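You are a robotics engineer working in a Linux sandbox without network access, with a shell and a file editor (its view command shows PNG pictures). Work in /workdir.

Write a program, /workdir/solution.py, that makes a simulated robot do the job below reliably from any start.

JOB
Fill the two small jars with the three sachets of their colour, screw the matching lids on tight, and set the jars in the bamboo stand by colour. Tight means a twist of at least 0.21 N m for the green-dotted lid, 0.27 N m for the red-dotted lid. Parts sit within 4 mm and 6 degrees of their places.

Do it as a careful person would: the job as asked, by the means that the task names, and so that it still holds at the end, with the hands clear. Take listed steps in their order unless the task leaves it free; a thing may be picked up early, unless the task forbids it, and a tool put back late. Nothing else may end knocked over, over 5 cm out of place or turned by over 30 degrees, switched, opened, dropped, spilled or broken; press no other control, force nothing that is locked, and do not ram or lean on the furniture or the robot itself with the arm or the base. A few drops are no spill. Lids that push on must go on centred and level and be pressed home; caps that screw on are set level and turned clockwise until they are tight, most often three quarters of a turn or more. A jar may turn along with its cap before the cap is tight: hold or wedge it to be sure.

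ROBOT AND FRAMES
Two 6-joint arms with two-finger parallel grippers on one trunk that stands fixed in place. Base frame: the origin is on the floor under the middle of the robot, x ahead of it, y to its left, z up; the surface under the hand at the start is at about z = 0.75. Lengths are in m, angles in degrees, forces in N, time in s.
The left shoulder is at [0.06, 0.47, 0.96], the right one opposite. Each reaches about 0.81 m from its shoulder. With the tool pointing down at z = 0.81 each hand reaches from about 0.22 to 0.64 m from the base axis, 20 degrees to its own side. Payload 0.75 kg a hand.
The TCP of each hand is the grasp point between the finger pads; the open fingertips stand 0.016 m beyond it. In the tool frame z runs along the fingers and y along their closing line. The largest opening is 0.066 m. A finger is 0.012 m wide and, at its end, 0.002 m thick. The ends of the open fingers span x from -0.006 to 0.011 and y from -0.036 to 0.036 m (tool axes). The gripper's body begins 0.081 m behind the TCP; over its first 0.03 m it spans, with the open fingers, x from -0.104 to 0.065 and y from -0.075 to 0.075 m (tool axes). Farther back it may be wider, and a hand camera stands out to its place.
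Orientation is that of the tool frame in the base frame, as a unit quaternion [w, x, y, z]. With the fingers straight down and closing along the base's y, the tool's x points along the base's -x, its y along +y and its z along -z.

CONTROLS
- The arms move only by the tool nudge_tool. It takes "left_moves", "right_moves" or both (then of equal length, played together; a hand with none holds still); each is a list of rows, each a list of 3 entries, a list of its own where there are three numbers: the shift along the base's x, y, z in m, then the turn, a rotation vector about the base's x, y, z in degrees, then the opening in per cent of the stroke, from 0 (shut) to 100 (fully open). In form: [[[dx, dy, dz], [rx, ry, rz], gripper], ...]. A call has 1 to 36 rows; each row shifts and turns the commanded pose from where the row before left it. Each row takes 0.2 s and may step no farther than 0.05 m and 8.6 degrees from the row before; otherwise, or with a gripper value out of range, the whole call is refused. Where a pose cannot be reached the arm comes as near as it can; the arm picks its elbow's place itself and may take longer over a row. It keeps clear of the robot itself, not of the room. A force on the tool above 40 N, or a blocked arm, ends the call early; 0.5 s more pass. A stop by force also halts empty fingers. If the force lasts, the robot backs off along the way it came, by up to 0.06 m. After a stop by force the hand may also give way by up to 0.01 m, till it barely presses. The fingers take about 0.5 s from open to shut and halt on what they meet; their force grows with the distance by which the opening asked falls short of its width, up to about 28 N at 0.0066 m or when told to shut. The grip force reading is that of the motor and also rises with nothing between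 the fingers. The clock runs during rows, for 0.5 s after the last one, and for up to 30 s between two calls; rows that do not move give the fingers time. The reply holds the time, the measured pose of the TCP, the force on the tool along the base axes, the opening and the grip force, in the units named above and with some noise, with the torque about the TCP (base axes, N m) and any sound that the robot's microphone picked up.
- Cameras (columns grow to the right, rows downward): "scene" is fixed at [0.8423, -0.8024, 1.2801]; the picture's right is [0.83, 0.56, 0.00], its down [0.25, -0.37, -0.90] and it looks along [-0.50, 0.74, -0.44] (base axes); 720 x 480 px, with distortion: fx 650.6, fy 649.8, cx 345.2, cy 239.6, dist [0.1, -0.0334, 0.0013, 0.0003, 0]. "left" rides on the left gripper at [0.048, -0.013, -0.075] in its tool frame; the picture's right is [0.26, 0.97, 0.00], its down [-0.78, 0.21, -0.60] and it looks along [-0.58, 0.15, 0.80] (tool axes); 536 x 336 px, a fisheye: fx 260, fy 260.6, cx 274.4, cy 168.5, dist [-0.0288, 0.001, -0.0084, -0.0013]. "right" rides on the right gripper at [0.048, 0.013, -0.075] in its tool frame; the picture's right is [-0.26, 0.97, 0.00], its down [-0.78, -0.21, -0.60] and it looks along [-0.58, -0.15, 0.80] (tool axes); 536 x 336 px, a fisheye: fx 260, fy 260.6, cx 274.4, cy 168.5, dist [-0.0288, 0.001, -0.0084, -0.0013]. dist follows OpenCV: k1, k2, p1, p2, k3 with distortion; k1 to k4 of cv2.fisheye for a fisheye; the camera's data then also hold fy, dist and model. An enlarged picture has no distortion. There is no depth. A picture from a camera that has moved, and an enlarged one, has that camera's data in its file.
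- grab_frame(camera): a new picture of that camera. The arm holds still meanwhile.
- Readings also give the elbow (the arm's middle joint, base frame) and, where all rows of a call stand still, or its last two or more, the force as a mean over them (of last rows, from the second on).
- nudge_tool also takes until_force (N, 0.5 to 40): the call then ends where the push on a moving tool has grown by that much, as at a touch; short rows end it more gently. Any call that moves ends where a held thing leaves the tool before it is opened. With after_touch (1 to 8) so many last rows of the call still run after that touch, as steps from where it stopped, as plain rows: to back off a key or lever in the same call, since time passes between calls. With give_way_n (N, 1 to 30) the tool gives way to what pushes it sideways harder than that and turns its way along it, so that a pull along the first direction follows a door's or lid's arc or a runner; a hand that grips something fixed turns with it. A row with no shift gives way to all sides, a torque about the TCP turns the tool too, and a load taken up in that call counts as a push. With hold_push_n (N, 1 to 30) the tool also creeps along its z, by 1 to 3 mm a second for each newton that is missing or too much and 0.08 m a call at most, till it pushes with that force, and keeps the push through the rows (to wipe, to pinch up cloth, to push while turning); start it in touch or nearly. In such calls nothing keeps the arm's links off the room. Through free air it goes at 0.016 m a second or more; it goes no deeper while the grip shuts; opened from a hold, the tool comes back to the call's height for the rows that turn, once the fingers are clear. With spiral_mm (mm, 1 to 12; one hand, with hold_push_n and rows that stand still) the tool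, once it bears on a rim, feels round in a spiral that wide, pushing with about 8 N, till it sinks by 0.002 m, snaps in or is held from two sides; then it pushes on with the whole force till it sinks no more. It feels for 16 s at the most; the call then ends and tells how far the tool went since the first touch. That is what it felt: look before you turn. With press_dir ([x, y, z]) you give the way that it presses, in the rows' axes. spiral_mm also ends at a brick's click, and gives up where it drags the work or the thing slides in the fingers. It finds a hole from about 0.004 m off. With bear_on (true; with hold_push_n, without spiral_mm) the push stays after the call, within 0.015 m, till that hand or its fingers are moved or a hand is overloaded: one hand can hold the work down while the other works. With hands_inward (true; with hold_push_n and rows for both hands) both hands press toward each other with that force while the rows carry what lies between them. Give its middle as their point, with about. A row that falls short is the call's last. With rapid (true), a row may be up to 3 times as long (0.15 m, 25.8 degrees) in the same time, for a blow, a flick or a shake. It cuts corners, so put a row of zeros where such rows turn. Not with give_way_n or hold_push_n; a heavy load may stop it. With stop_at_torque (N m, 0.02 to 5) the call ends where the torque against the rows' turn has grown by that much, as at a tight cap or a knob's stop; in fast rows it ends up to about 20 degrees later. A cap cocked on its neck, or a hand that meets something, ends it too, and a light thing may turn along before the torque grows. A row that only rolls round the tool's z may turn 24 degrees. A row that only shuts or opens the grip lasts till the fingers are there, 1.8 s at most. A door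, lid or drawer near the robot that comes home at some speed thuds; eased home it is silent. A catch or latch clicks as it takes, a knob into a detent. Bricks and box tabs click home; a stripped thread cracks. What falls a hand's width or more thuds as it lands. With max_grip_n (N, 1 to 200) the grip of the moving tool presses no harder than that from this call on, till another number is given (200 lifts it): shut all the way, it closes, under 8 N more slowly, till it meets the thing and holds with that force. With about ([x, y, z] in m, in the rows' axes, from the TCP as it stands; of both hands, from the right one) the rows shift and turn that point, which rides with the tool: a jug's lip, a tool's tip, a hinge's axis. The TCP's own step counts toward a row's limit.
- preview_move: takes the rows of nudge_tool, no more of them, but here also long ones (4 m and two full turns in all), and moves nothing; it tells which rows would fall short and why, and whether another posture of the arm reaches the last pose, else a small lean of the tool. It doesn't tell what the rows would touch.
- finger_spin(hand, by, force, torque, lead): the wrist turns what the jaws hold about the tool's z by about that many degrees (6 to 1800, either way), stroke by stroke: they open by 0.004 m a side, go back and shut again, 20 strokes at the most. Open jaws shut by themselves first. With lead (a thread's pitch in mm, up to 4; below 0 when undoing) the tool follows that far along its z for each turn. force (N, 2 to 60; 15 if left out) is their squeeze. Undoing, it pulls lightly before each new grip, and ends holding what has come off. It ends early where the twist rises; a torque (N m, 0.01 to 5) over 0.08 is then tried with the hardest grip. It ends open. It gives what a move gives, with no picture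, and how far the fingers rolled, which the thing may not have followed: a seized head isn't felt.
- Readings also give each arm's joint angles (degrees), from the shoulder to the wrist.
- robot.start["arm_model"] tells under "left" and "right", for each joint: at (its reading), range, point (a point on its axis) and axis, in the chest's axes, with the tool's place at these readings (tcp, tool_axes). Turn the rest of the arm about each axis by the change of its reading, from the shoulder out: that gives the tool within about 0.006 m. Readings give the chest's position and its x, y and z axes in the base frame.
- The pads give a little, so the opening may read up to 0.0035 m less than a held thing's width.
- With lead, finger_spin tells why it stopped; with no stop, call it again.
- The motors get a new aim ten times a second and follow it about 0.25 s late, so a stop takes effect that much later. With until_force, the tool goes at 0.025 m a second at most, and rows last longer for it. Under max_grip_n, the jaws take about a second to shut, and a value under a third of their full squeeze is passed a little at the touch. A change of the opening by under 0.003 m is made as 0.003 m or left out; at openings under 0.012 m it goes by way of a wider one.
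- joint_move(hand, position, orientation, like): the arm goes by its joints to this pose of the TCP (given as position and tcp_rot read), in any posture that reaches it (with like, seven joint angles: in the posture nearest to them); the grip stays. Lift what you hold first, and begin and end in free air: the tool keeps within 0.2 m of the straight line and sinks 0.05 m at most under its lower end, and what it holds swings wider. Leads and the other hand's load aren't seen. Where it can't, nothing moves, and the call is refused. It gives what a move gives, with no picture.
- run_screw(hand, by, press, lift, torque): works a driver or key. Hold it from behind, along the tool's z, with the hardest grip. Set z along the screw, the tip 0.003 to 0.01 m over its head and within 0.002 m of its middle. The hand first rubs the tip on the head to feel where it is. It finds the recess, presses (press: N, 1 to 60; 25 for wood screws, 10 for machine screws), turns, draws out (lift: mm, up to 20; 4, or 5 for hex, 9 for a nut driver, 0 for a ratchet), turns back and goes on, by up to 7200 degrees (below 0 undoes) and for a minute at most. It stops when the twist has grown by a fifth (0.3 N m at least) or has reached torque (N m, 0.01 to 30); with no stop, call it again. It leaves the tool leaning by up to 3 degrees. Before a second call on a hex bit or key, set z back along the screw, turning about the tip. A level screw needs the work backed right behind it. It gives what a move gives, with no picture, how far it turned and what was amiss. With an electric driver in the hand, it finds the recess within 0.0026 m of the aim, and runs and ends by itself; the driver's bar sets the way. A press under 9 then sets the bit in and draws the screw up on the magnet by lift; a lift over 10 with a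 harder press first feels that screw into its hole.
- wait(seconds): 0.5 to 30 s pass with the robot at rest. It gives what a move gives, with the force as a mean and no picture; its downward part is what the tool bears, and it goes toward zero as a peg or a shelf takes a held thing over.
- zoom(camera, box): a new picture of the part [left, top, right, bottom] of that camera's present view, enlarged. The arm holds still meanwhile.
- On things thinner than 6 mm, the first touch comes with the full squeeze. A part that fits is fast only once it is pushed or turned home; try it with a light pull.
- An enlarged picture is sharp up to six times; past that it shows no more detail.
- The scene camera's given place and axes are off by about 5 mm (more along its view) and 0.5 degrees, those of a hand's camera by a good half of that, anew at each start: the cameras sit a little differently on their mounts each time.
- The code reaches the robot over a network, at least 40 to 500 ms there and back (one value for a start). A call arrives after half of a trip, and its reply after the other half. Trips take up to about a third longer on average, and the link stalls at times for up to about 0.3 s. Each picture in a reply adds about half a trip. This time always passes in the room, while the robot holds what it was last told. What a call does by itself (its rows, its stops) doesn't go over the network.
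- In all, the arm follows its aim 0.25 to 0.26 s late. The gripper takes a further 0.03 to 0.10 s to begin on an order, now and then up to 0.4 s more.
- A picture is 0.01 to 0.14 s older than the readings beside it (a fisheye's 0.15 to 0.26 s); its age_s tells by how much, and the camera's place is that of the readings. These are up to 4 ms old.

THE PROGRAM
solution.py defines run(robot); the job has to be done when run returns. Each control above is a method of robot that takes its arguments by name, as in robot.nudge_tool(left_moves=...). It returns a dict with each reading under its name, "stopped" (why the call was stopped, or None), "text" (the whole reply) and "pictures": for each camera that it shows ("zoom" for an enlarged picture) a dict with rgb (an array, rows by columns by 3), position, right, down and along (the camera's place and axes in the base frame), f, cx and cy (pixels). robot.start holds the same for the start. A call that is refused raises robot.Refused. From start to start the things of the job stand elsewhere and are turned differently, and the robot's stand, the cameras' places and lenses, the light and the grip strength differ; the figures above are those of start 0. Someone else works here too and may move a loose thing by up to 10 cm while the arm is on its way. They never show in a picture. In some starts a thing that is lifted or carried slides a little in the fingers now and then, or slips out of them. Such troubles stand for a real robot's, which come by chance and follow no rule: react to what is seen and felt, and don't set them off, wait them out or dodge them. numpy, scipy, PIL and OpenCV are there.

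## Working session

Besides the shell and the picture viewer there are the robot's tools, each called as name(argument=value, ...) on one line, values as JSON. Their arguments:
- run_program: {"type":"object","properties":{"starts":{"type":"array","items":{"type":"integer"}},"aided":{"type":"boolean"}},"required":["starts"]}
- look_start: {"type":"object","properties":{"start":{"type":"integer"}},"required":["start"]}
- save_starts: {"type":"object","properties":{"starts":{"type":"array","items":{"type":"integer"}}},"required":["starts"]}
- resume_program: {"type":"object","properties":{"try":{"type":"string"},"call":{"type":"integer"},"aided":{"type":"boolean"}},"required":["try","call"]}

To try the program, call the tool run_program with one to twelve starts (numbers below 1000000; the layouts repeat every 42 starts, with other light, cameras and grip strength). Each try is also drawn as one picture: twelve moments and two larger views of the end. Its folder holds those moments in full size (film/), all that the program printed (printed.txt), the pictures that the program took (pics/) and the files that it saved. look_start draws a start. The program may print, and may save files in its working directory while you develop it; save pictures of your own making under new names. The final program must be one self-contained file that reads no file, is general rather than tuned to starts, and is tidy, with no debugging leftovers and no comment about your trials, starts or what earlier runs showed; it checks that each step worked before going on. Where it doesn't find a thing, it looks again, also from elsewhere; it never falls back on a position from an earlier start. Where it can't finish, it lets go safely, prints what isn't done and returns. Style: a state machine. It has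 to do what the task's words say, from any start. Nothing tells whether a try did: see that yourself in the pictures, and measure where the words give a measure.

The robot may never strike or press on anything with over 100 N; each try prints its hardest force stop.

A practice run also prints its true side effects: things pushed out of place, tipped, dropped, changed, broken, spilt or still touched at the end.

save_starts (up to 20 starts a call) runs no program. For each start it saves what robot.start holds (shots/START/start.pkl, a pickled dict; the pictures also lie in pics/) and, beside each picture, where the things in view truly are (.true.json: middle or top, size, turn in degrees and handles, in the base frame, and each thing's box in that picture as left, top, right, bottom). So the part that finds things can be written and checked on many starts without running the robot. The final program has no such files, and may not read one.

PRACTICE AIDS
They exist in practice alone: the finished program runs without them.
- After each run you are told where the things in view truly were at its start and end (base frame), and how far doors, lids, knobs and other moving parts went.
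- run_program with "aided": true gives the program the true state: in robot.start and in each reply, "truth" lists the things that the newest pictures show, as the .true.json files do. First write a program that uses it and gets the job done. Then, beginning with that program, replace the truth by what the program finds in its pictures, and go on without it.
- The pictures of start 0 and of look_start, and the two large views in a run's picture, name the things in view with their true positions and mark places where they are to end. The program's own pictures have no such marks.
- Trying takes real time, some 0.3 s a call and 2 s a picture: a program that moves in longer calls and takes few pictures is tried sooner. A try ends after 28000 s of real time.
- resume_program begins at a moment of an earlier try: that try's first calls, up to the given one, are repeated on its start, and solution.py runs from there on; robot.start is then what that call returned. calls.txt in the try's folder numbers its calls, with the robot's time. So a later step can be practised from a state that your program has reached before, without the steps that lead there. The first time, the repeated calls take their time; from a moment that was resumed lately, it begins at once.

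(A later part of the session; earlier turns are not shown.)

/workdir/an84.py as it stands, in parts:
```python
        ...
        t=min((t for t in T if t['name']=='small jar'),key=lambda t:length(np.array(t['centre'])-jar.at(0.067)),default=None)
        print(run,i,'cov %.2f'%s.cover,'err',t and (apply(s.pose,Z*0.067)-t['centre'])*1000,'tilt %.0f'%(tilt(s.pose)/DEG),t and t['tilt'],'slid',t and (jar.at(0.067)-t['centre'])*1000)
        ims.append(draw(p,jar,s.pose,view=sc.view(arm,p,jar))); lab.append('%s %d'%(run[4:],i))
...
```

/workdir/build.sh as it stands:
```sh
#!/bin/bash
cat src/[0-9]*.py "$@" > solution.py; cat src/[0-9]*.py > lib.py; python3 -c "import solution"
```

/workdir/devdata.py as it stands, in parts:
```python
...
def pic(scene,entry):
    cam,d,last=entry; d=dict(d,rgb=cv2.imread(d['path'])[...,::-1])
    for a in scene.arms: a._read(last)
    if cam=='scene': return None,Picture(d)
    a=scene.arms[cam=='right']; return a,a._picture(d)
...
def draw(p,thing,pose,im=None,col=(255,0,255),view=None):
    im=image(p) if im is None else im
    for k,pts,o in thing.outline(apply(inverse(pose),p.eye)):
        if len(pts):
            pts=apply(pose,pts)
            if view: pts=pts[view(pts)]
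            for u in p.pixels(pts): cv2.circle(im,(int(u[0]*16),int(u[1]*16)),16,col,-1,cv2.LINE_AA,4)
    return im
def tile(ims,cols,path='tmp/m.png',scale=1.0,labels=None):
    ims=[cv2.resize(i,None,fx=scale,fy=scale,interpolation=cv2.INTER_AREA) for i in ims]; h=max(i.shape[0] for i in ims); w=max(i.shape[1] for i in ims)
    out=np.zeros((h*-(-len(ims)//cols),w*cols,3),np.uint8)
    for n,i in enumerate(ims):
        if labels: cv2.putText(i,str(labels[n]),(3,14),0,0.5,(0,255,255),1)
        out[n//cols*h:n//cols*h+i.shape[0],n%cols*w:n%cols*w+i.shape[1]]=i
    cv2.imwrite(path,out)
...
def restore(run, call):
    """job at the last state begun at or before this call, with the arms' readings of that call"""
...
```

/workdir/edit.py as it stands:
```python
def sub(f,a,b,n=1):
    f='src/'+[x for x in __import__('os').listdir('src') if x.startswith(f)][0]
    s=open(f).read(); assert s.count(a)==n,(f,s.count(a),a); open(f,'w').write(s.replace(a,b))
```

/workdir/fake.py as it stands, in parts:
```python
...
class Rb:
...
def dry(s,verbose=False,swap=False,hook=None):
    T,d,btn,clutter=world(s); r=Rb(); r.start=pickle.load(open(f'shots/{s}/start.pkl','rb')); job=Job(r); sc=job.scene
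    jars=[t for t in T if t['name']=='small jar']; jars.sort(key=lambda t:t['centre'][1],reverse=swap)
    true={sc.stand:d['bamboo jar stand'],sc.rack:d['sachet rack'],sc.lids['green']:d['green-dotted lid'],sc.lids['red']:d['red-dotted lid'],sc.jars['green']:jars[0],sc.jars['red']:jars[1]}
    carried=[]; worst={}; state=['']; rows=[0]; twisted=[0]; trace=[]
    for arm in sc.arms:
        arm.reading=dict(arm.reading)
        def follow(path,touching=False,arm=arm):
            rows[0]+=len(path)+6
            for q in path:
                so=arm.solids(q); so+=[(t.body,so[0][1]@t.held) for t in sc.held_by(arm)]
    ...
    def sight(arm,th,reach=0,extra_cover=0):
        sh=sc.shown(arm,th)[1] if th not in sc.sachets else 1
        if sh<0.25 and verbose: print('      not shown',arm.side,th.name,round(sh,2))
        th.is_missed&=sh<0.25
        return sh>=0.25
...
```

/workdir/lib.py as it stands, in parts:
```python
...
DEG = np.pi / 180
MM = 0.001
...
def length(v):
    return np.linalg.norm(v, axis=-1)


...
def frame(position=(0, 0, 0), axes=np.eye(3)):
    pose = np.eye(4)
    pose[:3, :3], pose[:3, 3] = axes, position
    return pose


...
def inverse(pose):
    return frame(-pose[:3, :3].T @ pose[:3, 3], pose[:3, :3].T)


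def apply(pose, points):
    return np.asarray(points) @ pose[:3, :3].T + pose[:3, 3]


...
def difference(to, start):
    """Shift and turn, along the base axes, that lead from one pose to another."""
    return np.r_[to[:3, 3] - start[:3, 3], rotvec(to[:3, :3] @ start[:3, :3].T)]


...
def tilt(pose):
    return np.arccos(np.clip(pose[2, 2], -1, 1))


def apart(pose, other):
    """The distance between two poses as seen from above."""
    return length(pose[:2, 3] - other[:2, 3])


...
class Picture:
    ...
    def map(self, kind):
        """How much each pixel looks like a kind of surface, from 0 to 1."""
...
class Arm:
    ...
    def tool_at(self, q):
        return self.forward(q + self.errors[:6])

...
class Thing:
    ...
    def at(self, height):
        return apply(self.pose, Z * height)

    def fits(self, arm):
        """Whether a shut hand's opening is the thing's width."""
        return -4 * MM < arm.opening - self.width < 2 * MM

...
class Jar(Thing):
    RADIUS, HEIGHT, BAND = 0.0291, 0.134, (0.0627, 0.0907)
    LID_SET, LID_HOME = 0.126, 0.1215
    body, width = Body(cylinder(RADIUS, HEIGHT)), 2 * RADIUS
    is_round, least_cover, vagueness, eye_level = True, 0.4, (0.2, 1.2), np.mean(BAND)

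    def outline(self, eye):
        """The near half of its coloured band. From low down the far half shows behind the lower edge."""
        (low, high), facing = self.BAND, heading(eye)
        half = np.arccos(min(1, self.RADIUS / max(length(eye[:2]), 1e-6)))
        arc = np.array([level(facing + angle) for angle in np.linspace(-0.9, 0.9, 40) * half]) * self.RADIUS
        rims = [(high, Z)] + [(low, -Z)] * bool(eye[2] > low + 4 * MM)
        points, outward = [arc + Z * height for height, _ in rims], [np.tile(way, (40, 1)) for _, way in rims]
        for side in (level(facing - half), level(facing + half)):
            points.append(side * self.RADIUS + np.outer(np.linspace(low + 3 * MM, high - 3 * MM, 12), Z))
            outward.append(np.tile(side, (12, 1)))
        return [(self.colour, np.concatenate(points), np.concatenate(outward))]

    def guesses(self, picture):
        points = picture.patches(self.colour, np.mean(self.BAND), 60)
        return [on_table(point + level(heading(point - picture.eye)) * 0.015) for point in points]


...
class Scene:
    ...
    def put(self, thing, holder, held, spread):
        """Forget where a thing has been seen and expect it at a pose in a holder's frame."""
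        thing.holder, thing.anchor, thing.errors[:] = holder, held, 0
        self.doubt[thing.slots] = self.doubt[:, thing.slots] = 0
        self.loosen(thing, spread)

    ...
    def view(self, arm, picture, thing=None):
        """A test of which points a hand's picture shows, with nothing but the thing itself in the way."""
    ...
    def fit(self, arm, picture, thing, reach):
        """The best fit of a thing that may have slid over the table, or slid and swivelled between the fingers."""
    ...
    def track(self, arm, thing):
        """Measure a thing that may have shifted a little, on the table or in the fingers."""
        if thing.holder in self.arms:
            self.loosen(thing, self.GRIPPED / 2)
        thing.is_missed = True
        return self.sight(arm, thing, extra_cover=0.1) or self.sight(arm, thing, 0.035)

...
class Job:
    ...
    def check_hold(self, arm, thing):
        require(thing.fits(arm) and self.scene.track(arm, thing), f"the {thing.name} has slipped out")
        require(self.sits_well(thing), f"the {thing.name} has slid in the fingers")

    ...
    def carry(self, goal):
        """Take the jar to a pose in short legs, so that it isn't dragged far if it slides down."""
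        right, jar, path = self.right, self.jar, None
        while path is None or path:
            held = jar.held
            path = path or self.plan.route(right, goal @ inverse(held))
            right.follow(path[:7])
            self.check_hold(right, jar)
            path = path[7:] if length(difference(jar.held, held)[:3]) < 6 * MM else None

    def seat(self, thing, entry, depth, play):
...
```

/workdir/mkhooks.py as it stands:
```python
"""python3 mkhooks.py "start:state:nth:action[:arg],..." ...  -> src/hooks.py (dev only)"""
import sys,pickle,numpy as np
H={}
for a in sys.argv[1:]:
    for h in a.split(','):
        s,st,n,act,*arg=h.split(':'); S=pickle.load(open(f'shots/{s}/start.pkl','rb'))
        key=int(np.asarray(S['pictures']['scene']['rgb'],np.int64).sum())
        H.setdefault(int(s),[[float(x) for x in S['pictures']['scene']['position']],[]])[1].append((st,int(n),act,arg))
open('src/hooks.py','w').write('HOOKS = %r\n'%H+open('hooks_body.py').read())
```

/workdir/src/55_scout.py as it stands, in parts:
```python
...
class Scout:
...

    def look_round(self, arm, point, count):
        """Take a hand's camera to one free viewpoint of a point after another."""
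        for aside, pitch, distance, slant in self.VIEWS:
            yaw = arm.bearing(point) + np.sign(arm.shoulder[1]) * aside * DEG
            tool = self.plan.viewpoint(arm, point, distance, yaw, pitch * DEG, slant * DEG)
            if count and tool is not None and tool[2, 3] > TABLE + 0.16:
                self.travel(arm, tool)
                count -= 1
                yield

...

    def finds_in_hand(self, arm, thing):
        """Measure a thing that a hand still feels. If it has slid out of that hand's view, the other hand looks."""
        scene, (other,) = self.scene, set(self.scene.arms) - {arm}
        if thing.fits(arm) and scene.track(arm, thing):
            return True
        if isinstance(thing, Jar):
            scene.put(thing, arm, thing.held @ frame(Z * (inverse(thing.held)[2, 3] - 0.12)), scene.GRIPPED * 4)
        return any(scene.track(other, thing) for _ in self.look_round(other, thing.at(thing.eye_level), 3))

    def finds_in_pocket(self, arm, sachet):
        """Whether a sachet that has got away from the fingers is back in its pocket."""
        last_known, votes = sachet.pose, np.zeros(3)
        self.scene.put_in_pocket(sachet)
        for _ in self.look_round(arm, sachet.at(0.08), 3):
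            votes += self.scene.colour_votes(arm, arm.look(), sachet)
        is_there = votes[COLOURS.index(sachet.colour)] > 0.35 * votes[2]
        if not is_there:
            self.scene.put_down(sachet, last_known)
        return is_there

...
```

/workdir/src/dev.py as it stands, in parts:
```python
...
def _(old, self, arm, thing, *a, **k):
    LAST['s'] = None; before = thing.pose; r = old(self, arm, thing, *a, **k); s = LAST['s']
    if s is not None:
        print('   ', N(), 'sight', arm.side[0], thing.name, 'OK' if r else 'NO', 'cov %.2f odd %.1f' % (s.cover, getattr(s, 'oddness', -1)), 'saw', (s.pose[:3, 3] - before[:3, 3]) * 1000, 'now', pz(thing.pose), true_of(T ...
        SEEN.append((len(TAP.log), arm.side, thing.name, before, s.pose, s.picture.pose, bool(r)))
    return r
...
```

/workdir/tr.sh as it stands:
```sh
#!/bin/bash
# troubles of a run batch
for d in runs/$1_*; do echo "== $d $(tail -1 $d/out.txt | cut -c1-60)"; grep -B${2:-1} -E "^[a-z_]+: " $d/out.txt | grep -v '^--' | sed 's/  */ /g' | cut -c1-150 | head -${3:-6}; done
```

```bash
cd /workdir && cat > an86.py <<'E'
# other-camera fits of a slid jar
from devdata import *
import sys
ims=[];lab=[]
for a in sys.argv[1:]:
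    run,ids=a.split(':')
    for i in map(int,ids.split(',')):
        job,pics,log=restore(run,i); sc=job.scene; arm,p=pic(sc,pics[i]); jar=job.jar
        sc.put(jar, job.right, jar.held @ frame(Z * (inverse(jar.held)[2, 3] - 0.12)), sc.GRIPPED * 4)
        s=sc.fit(arm,p,jar,0.035)
        T=log[i-1][2].get('truth'); T=T.get('things',T) if isinstance(T,dict) else T
        t=min((t for t in T if t['name']=='small jar'),key=lambda t:length(np.array(t['centre'])-jar.at(0.067)),default=None)
        print(run,i,'cov %.2f'%s.cover,'err',t and (apply(s.pose,Z*0.067)-t['centre'])*1000,'tilt %.0f'%(tilt(s.pose)/DEG),t and t['tilt'],'slid',t and (jar.at(0.067)-t['centre'])*1000)
        ims.append(draw(p,jar,s.pose,view=sc.view(arm,p,jar))); lab.append('%s %d'%(run[4:],i))
tile(ims,4,scale=0.55,labels=lab)
E
grep -h -A12 "^#[0-9]* recover" runs/030_start{3,4,5,6,10,12}/out.txt | grep "sight l" | sed 's/  */ /g' | cut -c1-150;  ./build.sh; python3 an86.py 030_start7:202,203,205,206
```

```text
 #174 sight l green jar NO cov 0.27 odd -1.0 saw [ 0.8 -14.7 -14.2] now [336.1 -97.1 24.2] y67 t0.5 ERR [ 8.4 14.4 9.2] tilt 16/0.5
 #175 sight l green jar OK cov 0.82 odd 4.4 saw [ 1.8 -2.9 -4.8] now [337.9 -98.7 20.7] y67 t14.9 ERR [ 2.3 -3.2 3.4] tilt 16/14.9
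 #265 sight l red jar NO cov 0.19 odd -1.0 saw [ 3.6 -8. 1.5] now [ 390.7 -118.4 0.4] y60 t0.8 ERR [-13.8 -23.2 0.3] tilt 40/0.8
 #266 sight l red jar OK cov 0.80 odd 4.1 saw [32.3 59.5 17.7] now [423.5 -58.8 17.4] y58 t39.9 ERR [-2.2 0.1 1.9] tilt 40/39.9
030_start7 202 cov 0.15 err [-18.1   4.7  23.8] tilt 11 25 slid [16.5 23.  -8.9]
030_start7 203 cov 0.31 err [-11.9   9.8  20.7] tilt 16 25 slid [16.5 23.  -8.9]
030_start7 205 cov 0.00 err [ 6.6  3.7 -4.6] tilt 15 25 slid [16.7 23.2 -8.7]
030_start7 206 cov 0.41 err [ -8.6 -10.1   5.6] tilt 7 25 slid [16.7 23.2 -8.7]
```

View /workdir/tmp/m.png

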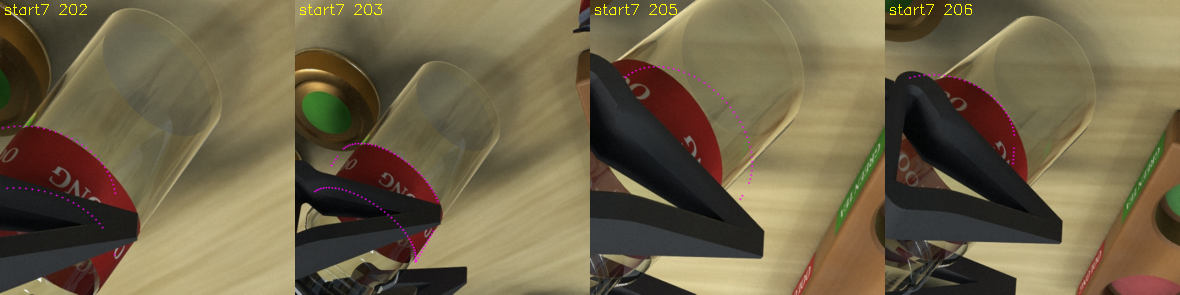

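```bash
cd /workdir && cat > tmp/e6.py <<'E'
from edit import sub
sub('55', '''    def look_round(self, arm, point, count):
        """Take a hand's camera to one free viewpoint of a point after another."""
        for aside, pitch, distance, slant in self.VIEWS:
''', '''    def look_round(self, arm, point, count, views=VIEWS):
        """Take a hand's camera to one free viewpoint of a point after another."""
        for aside, pitch, distance, slant in views:
''')
s=open('src/55_scout.py').read()
i=s.index('    def finds_in_hand'); j=s.index('    def finds_in_pocket')
s=s[:i]+'''    def finds_in_hand(self, arm, thing):
        """Measure a thing that a hand still feels. If a jar has slid out of that hand's view, the other hand looks."""
        scene, (other,) = self.scene, set(self.scene.arms) - {arm}
        is_seen = thing.fits(arm) and scene.track(arm, thing)
        if is_seen or not isinstance(thing, Jar):
            return is_seen
        scene.put(thing, arm, thing.held @ frame(Z * (inverse(thing.held)[2, 3] - Jar.NECK)), scene.GRIPPED * 6)
        views = self.look_round(other, thing.at(thing.eye_level), 5, sorted(self.VIEWS, key=lambda view: -view[1]))
        return any(scene.sight(other, thing, 0.045, 0.2) for _ in views)

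'''+s[j:]
open('src/55_scout.py','w').write(s)
sub('30', "RADIUS, HEIGHT, BAND = 0.0291, 0.134, (0.0627, 0.0907)", "RADIUS, HEIGHT, BAND, NECK = 0.0291, 0.134, (0.0627, 0.0907), 0.12")
sub('60', '''            right.follow(path[:7])
            self.check_hold(right, jar)
            path = path[7:] if length(difference(jar.held, held)[:3]) < 6 * MM else None
''', '''            leg = path[:1] + list(itertools.takewhile(lambda q: apart(right.tool_at(q), right.pose) < 0.075, path[1:]))
            right.follow(leg)
            self.check_hold(right, jar)
            path = path[len(leg):] if length(difference(jar.held, held)[:3]) < 6 * MM else None
''')
E
PYTHONPATH=. python3 tmp/e6.py && ./build.sh && python3 fake.py - 7 2>&1 | cut -c1-220
python3 mkhooks.py 7:present_jar:2:slip:0.3,11:stand_jar:1:slip:0.3,13:present_jar:1:slip:0.3,14:put_jar:1:slip:0.4,16:present_jar:2:slip:0.5,17:put_jar:2:slip:0.2,20:present_jar:1:slip:0.6,21:stand_jar:2:slip:0.7 && ./build.sh src/dev.py src/hooks.py
```

```text
7 done takG putG takR putR steR takR putR takG putG steG takR putR staR takG putG staG cpu 28 slowest 5.4 sim 736 carry 2.9 hi 0.41 {}
```

run_program(starts=[7,11,13,14,16,17,20,21], aided=true)

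```text
start 7: the program ran to its end; ended at 1191 s after 651 calls; force stops 0; side effects: none; picture: runs/031_start7/film.png
truly, at the start (base frame, m): bamboo jar stand middle [0.563, -0.069, 0.762], turned -19.0 degrees; small jar middle [0.556, -0.323, 0.817], turned 14.0 degrees; slim tea sachet middle [0.373, 0.115, 0.816], turned -101.0 degrees; slim tea sachet middle [0.353, 0.004, 0.816], turned -101.0 degrees; slim tea sachet middle [0.406, 0.051, 0.816], turned -101.0 degrees; small jar middle [0.556, -0.192, 0.817], turned -86.0 degrees; slim tea sachet middle [0.363, 0.059, 0.816], turned -101.0 degrees; slim tea sachet middle [0.417, 0.106, 0.816], turned -101.0 degrees; slim tea sachet middle [0.396, -0.004, 0.816], turned -101.0 degrees; green-dotted lid middle [0.395, -0.211, 0.758], turned -91.0 degrees; red-dotted lid middle [0.388, -0.297, 0.758], turned -94.0 degrees; sachet rack middle [0.385, 0.055, 0.775], turned -101.0 degrees; kitchen scale tare button middle [0.607, 0.09, 0.769], slid to -0.0 (shut 0.0, open 0.002); kitchen scale middle [0.69, 0.15, 0.759], turned -87.0 degrees
truly, at the end (base frame, m): bamboo jar stand middle [0.564, -0.069, 0.762], turned -19.0 degrees; small jar middle [0.519, -0.053, 0.822], turned 24.0 degrees; slim tea sachet middle [0.531, -0.05, 0.82], turned -76.0 degrees; slim tea sachet middle [0.518, -0.057, 0.82], turned -76.0 degrees; slim tea sachet middle [0.525, -0.054, 0.82], turned -76.0 degrees; small jar middle [0.609, -0.085, 0.822], turned -49.0 degrees; slim tea sachet middle [0.615, -0.086, 0.82], turned -61.0 degrees; slim tea sachet middle [0.62, -0.078, 0.82], turned -58.0 degrees; slim tea sachet middle [0.605, -0.084, 0.82], turned -62.0 degrees; green-dotted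 lid middle [0.519, -0.053, 0.884], turned 51.0 degrees; red-dotted lid middle [0.609, -0.085, 0.884], turned 36.0 degrees; sachet rack middle [0.385, 0.055, 0.775], turned -101.0 degrees
truly, parts that move: kitchen scale tare button slides from 0 (shut) to 2 (open) mm: -0 at the start, -0 to -0 on the way, -0 at the end; top desk pedestal drawer slides from 0 (shut) to 455 (open) mm: 0 at the start, 0 to 0 on the way, 0 at the end; printer print button slides from 0 (shut) to 2 (open) mm: -0 at the start, -0 to -0 on the way, -0 at the end; printer power button slides from 0 (shut) to 2 (open) mm: -0 at the start, -0 to -0 on the way, -0 at the end
troubles 1 left 0 0 0

start 11: the program ran to its end; ended at 1351 s after 735 calls; force stops 0; side effects: none; picture: runs/031_start11/film.png
truly, at the start (base frame, m): bamboo jar stand middle [0.447, -0.108, 0.762], turned -42.0 degrees; small jar middle [0.49, -0.377, 0.817], turned -135.0 degrees; slim tea sachet middle [0.34, 0.191, 0.816], turned -79.0 degrees; slim tea sachet middle [0.361, 0.081, 0.816], turned -79.0 degrees; slim tea sachet middle [0.393, 0.144, 0.816], turned -79.0 degrees; small jar middle [0.493, -0.265, 0.817], turned -156.0 degrees; slim tea sachet middle [0.35, 0.136, 0.816], turned -79.0 degrees; slim tea sachet middle [0.383, 0.199, 0.816], turned -79.0 degrees; slim tea sachet middle [0.404, 0.089, 0.816], turned -79.0 degrees; green-dotted lid middle [0.307, -0.281, 0.758], turned -73.0 degrees; red-dotted lid middle [0.376, -0.379, 0.758], turned -83.0 degrees; sachet rack middle [0.372, 0.14, 0.775], turned -79.0 degrees; kitchen scale tare button middle [0.557, 0.041, 0.769], slid to -0.0 (shut 0.0, open 0.002); kitchen scale middle [0.64, 0.1, 0.759],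 turned -87.0 degrees
truly, at the end (base frame, m): bamboo jar stand middle [0.462, -0.095, 0.762], turned -53.0 degrees; small jar middle [0.436, -0.058, 0.822], turned -78.0 degrees; slim tea sachet middle [0.441, -0.051, 0.82], turned -39.0 degrees; slim tea sachet middle [0.43, -0.065, 0.82], turned -41.0 degrees; slim tea sachet middle [0.434, -0.055, 0.82], turned -39.0 degrees; small jar middle [0.491, -0.131, 0.822], turned -168.0 degrees; slim tea sachet middle [0.493, -0.134, 0.82], turned -91.0 degrees; slim tea sachet middle [0.5, -0.131, 0.82], turned -91.0 degrees; slim tea sachet middle [0.484, -0.132, 0.82], turned -91.0 degrees; green-dotted lid middle [0.436, -0.058, 0.884], turned 76.0 degrees; red-dotted lid middle [0.491, -0.131, 0.884], turned 41.0 degrees; sachet rack middle [0.372, 0.14, 0.775], turned -79.0 degrees
truly, parts that move: kitchen scale tare button slides from 0 (shut) to 2 (open) mm: -0 at the start, -0 to -0 on the way, -0 at the end; top desk pedestal drawer slides from 0 (shut) to 455 (open) mm: 0 at the start, 0 to 0 on the way, 0 at the end
troubles 3 left 0 0 0

start 13: the program ran to its end; ended at 1113 s after 653 calls; force stops 0; side effects: none; picture: runs/031_start13/film.png
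truly, at the start (base frame, m): bamboo jar stand middle [0.547, -0.003, 0.762], turned -27.0 degrees; small jar middle [0.443, -0.296, 0.817], turned -12.0 degrees; slim tea sachet middle [0.38, 0.258, 0.816], turned -112.0 degrees; slim tea sachet middle [0.337, 0.154, 0.816], turned -112.0 degrees; slim tea sachet middle [0.399, 0.189, 0.816], turned -112.0 degrees; small jar middle [0.452, -0.148, 0.817], turned 151.0 degrees; slim tea sachet middle [0.359, 0.206, 0.816], turned -112.0 degrees; slim tea sachet middle [0.421, 0.241, 0.816], turned -112.0 degrees; slim tea sachet middle [0.378, 0.137, 0.816], turned -112.0 degrees; green-dotted lid middle [0.348, -0.139, 0.758], turned -87.0 degrees; red-dotted lid middle [0.317, -0.242, 0.758], turned -103.0 degrees; sachet rack middle [0.379, 0.198, 0.775], turned -112.0 degrees; kitchen scale tare button middle [0.557, 0.14, 0.769], slid to -0.0 (shut 0.0, open 0.002); cereal bowl middle [0.63, -0.23, 0.784], turned -90.0 degrees; kitchen scale middle [0.64, 0.2, 0.759], turned -87.0 degrees; big white box middle [0.641, 0.515, 0.827], turned -92.0 degrees
truly, at the end (base frame, m): bamboo jar stand middle [0.548, -0.003, 0.762], turned -27.0 degrees; small jar middle [0.507, 0.018, 0.822], turned -25.0 degrees; slim tea sachet middle [0.52, 0.02, 0.82], turned -81.0 degrees; slim tea sachet middle [0.504, 0.015, 0.82], turned -81.0 degrees; slim tea sachet middle [0.511, 0.023, 0.82], turned -79.0 degrees; small jar middle [0.591, -0.024, 0.822], turned 138.0 degrees; slim tea sachet middle [0.595, -0.026, 0.82], turned -60.0 degrees; slim tea sachet middle [0.6, -0.018, 0.82], turned -58.0 degrees; slim tea sachet middle [0.587, -0.028, 0.82], turned -60.0 degrees; green-dotted lid middle [0.507, 0.018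, 0.884], turned 24.0 degrees; red-dotted lid middle [0.591, -0.024, 0.884], turned 40.0 degrees; sachet rack middle [0.38, 0.197, 0.775], turned -112.0 degrees; kitchen scale tare button middle [0.557, 0.14, 0.769], slid to -0.0 (shut 0.0, open 0.002)
truly, parts that move: kitchen scale tare button slides from 0 (shut) to 2 (open) mm: -0 at the start, -0 to -0 on the way, -0 at the end; top desk pedestal drawer slides from 0 (shut) to 455 (open) mm: 0 at the start, 0 to 0 on the way, 0 at the end; printer print button slides from 0 (shut) to 2 (open) mm: -0 at the start, -0 to -0 on the way, -0 at the end
troubles 1 left 0 0 0

start 14: the program ran to its end; ended at 1069 s after 613 calls; force stops 0; side effects: none; picture: runs/031_start14/film.png
truly, at the start (base frame, m): bamboo jar stand middle [0.535, -0.008, 0.762], turned -171.0 degrees; small jar middle [0.462, -0.267, 0.817], turned -98.0 degrees; slim tea sachet middle [0.331, 0.285, 0.816], turned -91.0 degrees; slim tea sachet middle [0.328, 0.173, 0.816], turned -91.0 degrees; slim tea sachet middle [0.374, 0.228, 0.816], turned -91.0 degrees; small jar middle [0.503, -0.125, 0.817], turned 4.0 degrees; slim tea sachet middle [0.33, 0.229, 0.816], turned -91.0 degrees; slim tea sachet middle [0.375, 0.284, 0.816], turned -91.0 degrees; slim tea sachet middle [0.372, 0.172, 0.816], turned -91.0 degrees; green-dotted lid middle [0.374, -0.143, 0.758], turned -98.0 degrees; red-dotted lid middle [0.349, -0.226, 0.758], turned -86.0 degrees; sachet rack middle [0.352, 0.229, 0.775], turned -91.0 degrees; kitchen scale tare button middle [0.557, 0.14, 0.769], slid to -0.0 (shut 0.0, open 0.002); cereal bowl middle [0.63, -0.23, 0.784], turned -90.0 degrees; kitchen scale middle [0.64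, 0.2, 0.759], turned -87.0 degrees
truly, at the end (base frame, m): bamboo jar stand middle [0.535, -0.008, 0.762], turned -171.0 degrees; small jar middle [0.583, 0.0, 0.822], turned -86.0 degrees; slim tea sachet middle [0.59, 0.006, 0.82], turned -50.0 degrees; slim tea sachet middle [0.577, -0.005, 0.82], turned -51.0 degrees; slim tea sachet middle [0.586, -0.001, 0.82], turned -50.0 degrees; small jar middle [0.49, -0.015, 0.822], turned 78.0 degrees; slim tea sachet middle [0.493, -0.016, 0.82], turned -67.0 degrees; slim tea sachet middle [0.5, -0.011, 0.82], turned -68.0 degrees; slim tea sachet middle [0.486, -0.018, 0.82], turned -67.0 degrees; green-dotted lid middle [0.583, 0.0, 0.884], turned 28.0 degrees; red-dotted lid middle [0.49, -0.015, 0.884], turned 48.0 degrees; sachet rack middle [0.352, 0.229, 0.775], turned -91.0 degrees; kitchen scale tare button middle [0.557, 0.14, 0.769], slid to -0.0 (shut 0.0, open 0.002)
truly, parts that move: kitchen scale tare button slides from 0 (shut) to 2 (open) mm: -0 at the start, -0 to -0 on the way, -0 at the end; printer print button slides from 0 (shut) to 2 (open) mm: -0 at the start, -0 to -0 on the way, -0 at the end; top desk pedestal drawer slides from 0 (shut) to 455 (open) mm: 0 at the start, 0 to 0 on the way, 0 at the end
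troubles 2 left 0 0 0

start 16: the program ran to its end; ended at 1023 s after 625 calls; force stops 0; side effects: none; picture: runs/031_start16/film.png
truly, at the start (base frame, m): bamboo jar stand middle [0.416, -0.055, 0.762], turned -139.0 degrees; small jar middle [0.5, -0.353, 0.817], turned 116.0 degrees; slim tea sachet middle [0.347, 0.198, 0.816], turned -91.0 degrees; slim tea sachet middle [0.345, 0.086, 0.816], turned -91.0 degrees; slim tea sachet middle [0.39, 0.141, 0.816], turned -91.0 degrees; small jar middle [0.495, -0.203, 0.817], turned 147.0 degrees; slim tea sachet middle [0.346, 0.142, 0.816], turned -91.0 degrees; slim tea sachet middle [0.391, 0.197, 0.816], turned -91.0 degrees; slim tea sachet middle [0.389, 0.085, 0.816], turned -91.0 degrees; green-dotted lid middle [0.345, -0.265, 0.758], turned -90.0 degrees; red-dotted lid middle [0.377, -0.363, 0.758], turned -90.0 degrees; sachet rack middle [0.368, 0.141, 0.775], turned -91.0 degrees; kitchen scale tare button middle [0.557, 0.04, 0.769], slid to -0.0 (shut 0.0, open 0.002); kitchen scale middle [0.64, 0.1, 0.759], turned -87.0 degrees
truly, at the end (base frame, m): bamboo jar stand middle [0.416, -0.055, 0.762], turned -139.0 degrees; small jar middle [0.452, -0.024, 0.822], turned 76.0 degrees; slim tea sachet middle [0.462, -0.024, 0.82], turned -100.0 degrees; slim tea sachet middle [0.447, -0.024, 0.82], turned -101.0 degrees; slim tea sachet middle [0.454, -0.027, 0.82], turned -101.0 degrees; small jar middle [0.382, -0.085, 0.822], turned -159.0 degrees; slim tea sachet middle [0.385, -0.081, 0.82], turned -37.0 degrees; slim tea sachet middle [0.39, -0.075, 0.82], turned -37.0 degrees; slim tea sachet middle [0.382, -0.087, 0.82], turned -37.0 degrees;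 green-dotted lid middle [0.452, -0.024, 0.884], turned 7.0 degrees; red-dotted lid middle [0.382, -0.085, 0.884], turned 103.0 degrees; sachet rack middle [0.368, 0.141, 0.775], turned -91.0 degrees
truly, parts that move: kitchen scale tare button slides from 0 (shut) to 2 (open) mm: -0 at the start, -0 to -0 on the way, -0 at the end; printer print button slides from 0 (shut) to 2 (open) mm: -0 at the start, -0 to -0 on the way, -0 at the end; top desk pedestal drawer slides from 0 (shut) to 455 (open) mm: 0 at the start, 0 to 0 on the way, 0 at the end
troubles 1 left 0 0 0

start 17: the program ran to its end; ended at 1188 s after 628 calls; force stops 0; side effects: none; picture: runs/031_start17/film.png
truly, at the start (base frame, m): bamboo jar stand middle [0.545, -0.081, 0.762], turned -51.0 degrees; small jar middle [0.475, -0.335, 0.817], turned 102.0 degrees; slim tea sachet middle [0.359, 0.128, 0.816], turned -98.0 degrees; slim tea sachet middle [0.343, 0.017, 0.816], turned -98.0 degrees; slim tea sachet middle [0.395, 0.066, 0.816], turned -98.0 degrees; small jar middle [0.557, -0.287, 0.817], turned -87.0 degrees; slim tea sachet middle [0.351, 0.072, 0.816], turned -98.0 degrees; slim tea sachet middle [0.403, 0.122, 0.816], turned -98.0 degrees; slim tea sachet middle [0.387, 0.011, 0.816], turned -98.0 degrees; green-dotted lid middle [0.395, -0.216, 0.758], turned -88.0 degrees; red-dotted lid middle [0.388, -0.318, 0.758], turned -95.0 degrees; sachet rack middle [0.373, 0.069, 0.775], turned -98.0 degrees; kitchen scale tare button middle [0.607, 0.09, 0.769], slid to -0.0 (shut 0.0, open 0.002); kitchen scale middle [0.69, 0.15, 0.759], turned -87.0 degrees
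truly, at the end (base frame, m): bamboo jar stand middle [0.545, -0.081, 0.762], turned -51.0 degrees; small jar middle [0.515, -0.044, 0.822], turned 128.0 degrees; slim tea sachet middle [0.52, -0.035, 0.82], turned -31.0 degrees; slim tea sachet middle [0.509, -0.047, 0.82], turned -38.0 degrees; slim tea sachet middle [0.514, -0.042, 0.82], turned -37.0 degrees; small jar middle [0.576, -0.116, 0.822], turned -31.0 degrees; slim tea sachet middle [0.574, -0.121, 0.82], turned -43.0 degrees; slim tea sachet middle [0.581, -0.111, 0.82], turned -43.0 degrees; slim tea sachet middle [0.567, -0.125, 0.82], turned -43.0 degrees; green-dotted lid middle [0.515, -0.044, 0.884], turned -33.0 degrees; red-dotted lid middle [0.576, -0.116, 0.884], turned 71.0 degrees; sachet rack middle [0.374, 0.069, 0.775], turned -98.0 degrees
truly, parts that move: kitchen scale tare button slides from 0 (shut) to 2 (open) mm: -0 at the start, -0 to -0 on the way, -0 at the end; top desk pedestal drawer slides from 0 (shut) to 455 (open) mm: 0 at the start, 0 to 0 on the way, 0 at the end
troubles 1 left 0 0 0

start 20: the program ran to its end; ended at 1250 s after 575 calls; force stops 0; side effects: none; picture: runs/031_start20/film.png
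truly, at the start (base frame, m): bamboo jar stand middle [0.56, -0.022, 0.762], turned -43.0 degrees; small jar middle [0.439, -0.264, 0.817], turned -20.0 degrees; slim tea sachet middle [0.395, 0.309, 0.816], turned -89.0 degrees; slim tea sachet middle [0.397, 0.197, 0.816], turned -89.0 degrees; slim tea sachet middle [0.44, 0.254, 0.816], turned -89.0 degrees; small jar middle [0.5, -0.173, 0.817], turned -112.0 degrees; slim tea sachet middle [0.396, 0.253, 0.816], turned -89.0 degrees; slim tea sachet middle [0.439, 0.31, 0.816], turned -89.0 degrees; slim tea sachet middle [0.441, 0.198, 0.816], turned -89.0 degrees; green-dotted lid middle [0.309, -0.106, 0.758], turned -92.0 degrees; red-dotted lid middle [0.345, -0.265, 0.758], turned -90.0 degrees; sachet rack middle [0.418, 0.254, 0.775], turned -89.0 degrees; kitchen scale tare button middle [0.557, 0.141, 0.769], slid to -0.0 (shut 0.0, open 0.002); kitchen scale middle [0.64, 0.2, 0.759], turned -87.0 degrees; cereal bowl middle [0.63, -0.23, 0.784], turned -90.0 degrees; big white box middle [0.641, 0.515, 0.827], turned -92.0 degrees
truly, at the end (base frame, m): bamboo jar stand middle [0.56, -0.022, 0.762], turned -43.0 degrees; small jar middle [0.527, 0.012, 0.822], turned -47.0 degrees; slim tea sachet middle [0.538, 0.017, 0.82], turned -64.0 degrees; slim tea sachet middle [0.523, 0.008, 0.82], turned -73.0 degrees; slim tea sachet middle [0.531, 0.01, 0.82], turned -73.0 degrees; small jar middle [0.595, -0.053, 0.822], turned -122.0 degrees; slim tea sachet middle [0.597, -0.056, 0.82], turned -89.0 degrees; slim tea sachet middle [0.604, -0.053, 0.82], turned -89.0 degrees; slim tea sachet middle [0.588, -0.053, 0.82], turned -89.0 degrees; green-dotted lid middle [0.527, 0.012, 0.884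], turned 22.0 degrees; red-dotted lid middle [0.595, -0.053, 0.884], turned 47.0 degrees; sachet rack middle [0.418, 0.254, 0.775], turned -89.0 degrees
truly, parts that move: kitchen scale tare button slides from 0 (shut) to 2 (open) mm: -0 at the start, -0 to -0 on the way, -0 at the end; top desk pedestal drawer slides from 0 (shut) to 455 (open) mm: 0 at the start, 0 to 0 on the way, 0 at the end; printer print button slides from 0 (shut) to 2 (open) mm: -0 at the start, -0 to -0 on the way, -0 at the end
troubles 1 left 0 0 0

start 21: the program ran to its end; ended at 1058 s after 601 calls; force stops 0; side effects: none; picture: runs/031_start21/film.png
truly, at the start (base frame, m): bamboo jar stand middle [0.584, -0.092, 0.762], turned 79.0 degrees; small jar middle [0.49, -0.3, 0.817], turned -164.0 degrees; slim tea sachet middle [0.342, 0.231, 0.816], turned -94.0 degrees; slim tea sachet middle [0.335, 0.119, 0.816], turned -94.0 degrees; slim tea sachet middle [0.382, 0.172, 0.816], turned -94.0 degrees; small jar middle [0.46, -0.179, 0.817], turned 141.0 degrees; slim tea sachet middle [0.338, 0.175, 0.816], turned -94.0 degrees; slim tea sachet middle [0.386, 0.228, 0.816], turned -94.0 degrees; slim tea sachet middle [0.379, 0.116, 0.816], turned -94.0 degrees; green-dotted lid middle [0.338, -0.216, 0.758], turned -85.0 degrees; red-dotted lid middle [0.389, -0.328, 0.758], turned -72.0 degrees; sachet rack middle [0.36, 0.173, 0.775], turned -94.0 degrees; cereal bowl middle [0.63, -0.28, 0.784], turned -90.0 degrees; kitchen scale tare button middle [0.557, 0.09, 0.769], slid to -0.0 (shut 0.0, open 0.002); kitchen scale middle [0.64, 0.15, 0.759], turned -87.0 degrees
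truly, at the end (base frame, m): bamboo jar stand middle [0.584, -0.092, 0.762], turned 79.0 degrees; small jar middle [0.577, -0.138, 0.822], turned 170.0 degrees; slim tea sachet middle [0.585, -0.142, 0.82], turned -111.0 degrees; slim tea sachet middle [0.568, -0.134, 0.82], turned -112.0 degrees; slim tea sachet middle [0.577, -0.142, 0.82], turned -112.0 degrees; small jar middle [0.594, -0.046, 0.822], turned 136.0 degrees; slim tea sachet middle [0.597, -0.048, 0.82], turned -71.0 degrees; slim tea sachet middle [0.604, -0.038, 0.82], turned -55.0 degrees; slim tea sachet middle [0.59, -0.051, 0.82], turned -71.0 degrees; green-dotted lid middle [0.577, -0.138, 0.884], turned 28.0 degrees; red-dotted lid middle [0.594, -0.046, 0.884], turned 89.0 degrees; sachet rack middle [0.36, 0.173, 0.775], turned -94.0 degrees
truly, parts that move: kitchen scale tare button slides from 0 (shut) to 2 (open) mm: -0 at the start, -0 to -0 on the way, -0 at the end; printer print button slides from 0 (shut) to 2 (open) mm: -0 at the start, -0 to -0 on the way, -0 at the end; top desk pedestal drawer slides from 0 (shut) to 455 (open) mm: 0 at the start, 0 to 0 on the way, 0 at the end
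troubles 1 left 0 0 0
```

```bash
cd /workdir && ./tr.sh 031 2>&1 | head -80; wc -l src/*.py
```

```text
== runs/031_start11 cpu 63.095390609 t 1350.6
 #543 sight r green jar NO cov 0.17 odd -1.0 saw [ 8.8 9.9 -38.9] now [388.4 -98.9 48.9] y61 t0.9 ERR [ 5.4 3.4 46.9] tilt 4/0.9
stand_jar: the green jar has slipped out
 #657 sight r green jar OK cov 0.78 odd 0.3 saw [ 0.3 -0.1 -0.6] now [425.5 -70.4 28.9] y55 t0.3 ERR [ 2.6 -1.1 -0.1] tilt 0/0.3
stand_jar: the green jar doesn't go into its place
#680 take_jar red jar t 1228 open 66.1 66.1
take_jar: the left arm fell short in row 14 (row 14: joint 4, 6 at its end (1 is at the shoulder); short by 0.023 m and 5.0 degrees)
== runs/031_start13 cpu 64.312844333 t 1113.2
 DROP at [ 386.4 -248.4 53.1] y52 t0.5
present_jar: the green jar has slipped out
== runs/031_start14 cpu 68.83103933 t 1068.5
 DROP at [ 353.9 -155. 51.5] y59 t0.4
put_jar: the green jar has slipped out
#303 steady_jar green jar t 523 open 19.9 65.9
steady_jar: the right arm fell short in row 24 (row 24: the arm can't take that pose from this posture; short by 0.005 m and 2.0 degrees)
== runs/031_start16 cpu 45.096724323 t 1022.9
 #220 sight r green jar OK cov 0.93 odd 2.4 saw [ 3. -1.6 -28. ] now [ 404.2 -138.5 24.8] y53 t1.6 ERR [ 1.7 0.7 -0.2] tilt 2/1.6
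present_jar: the green jar has slid in the fingers
== runs/031_start17 cpu 56.219849774 t 1188.3
 DROP at [354.1 -90.5 27.6] y86 t15.8
put_jar: the red jar has slipped out
== runs/031_start20 cpu 52.520634863 t 1249.3
 #88 sight r green jar OK cov 0.97 odd 2.0 saw [ 0.8 -3.4 -23.6] now [380.4 -23.8 -0.7] y69 t0.8 ERR [ 3.6 1.8 -0.7] tilt 1/0.8
present_jar: the green jar has slid in the fingers
== runs/031_start21 cpu 63.275271589 t 1057.5
 #540 sight r green jar OK cov 0.81 odd 2.4 saw [ -0.2 -1.5 -26.9] now [ 563.5 -134.7 26.5] y22 t3.9 ERR [2.1 4.3 0.4] tilt 4/3.9
stand_jar: the green jar has slid in the fingers
== runs/031_start7 cpu 55.200010909 t 1190.6
 DROP at [ 470.4 -156.5 31.4] y56 t0.4
present_jar: the red jar has slipped out
   216 src/00_base.py
   150 src/10_picture.py
   272 src/20_arm.py
   181 src/30_things.py
   204 src/40_scene.py
    50 src/45_table.py
   301 src/50_plans.py
   114 src/55_scout.py
   473 src/60_job.py
   111 src/dev.py
    38 src/hooks.py
  2110 total
```

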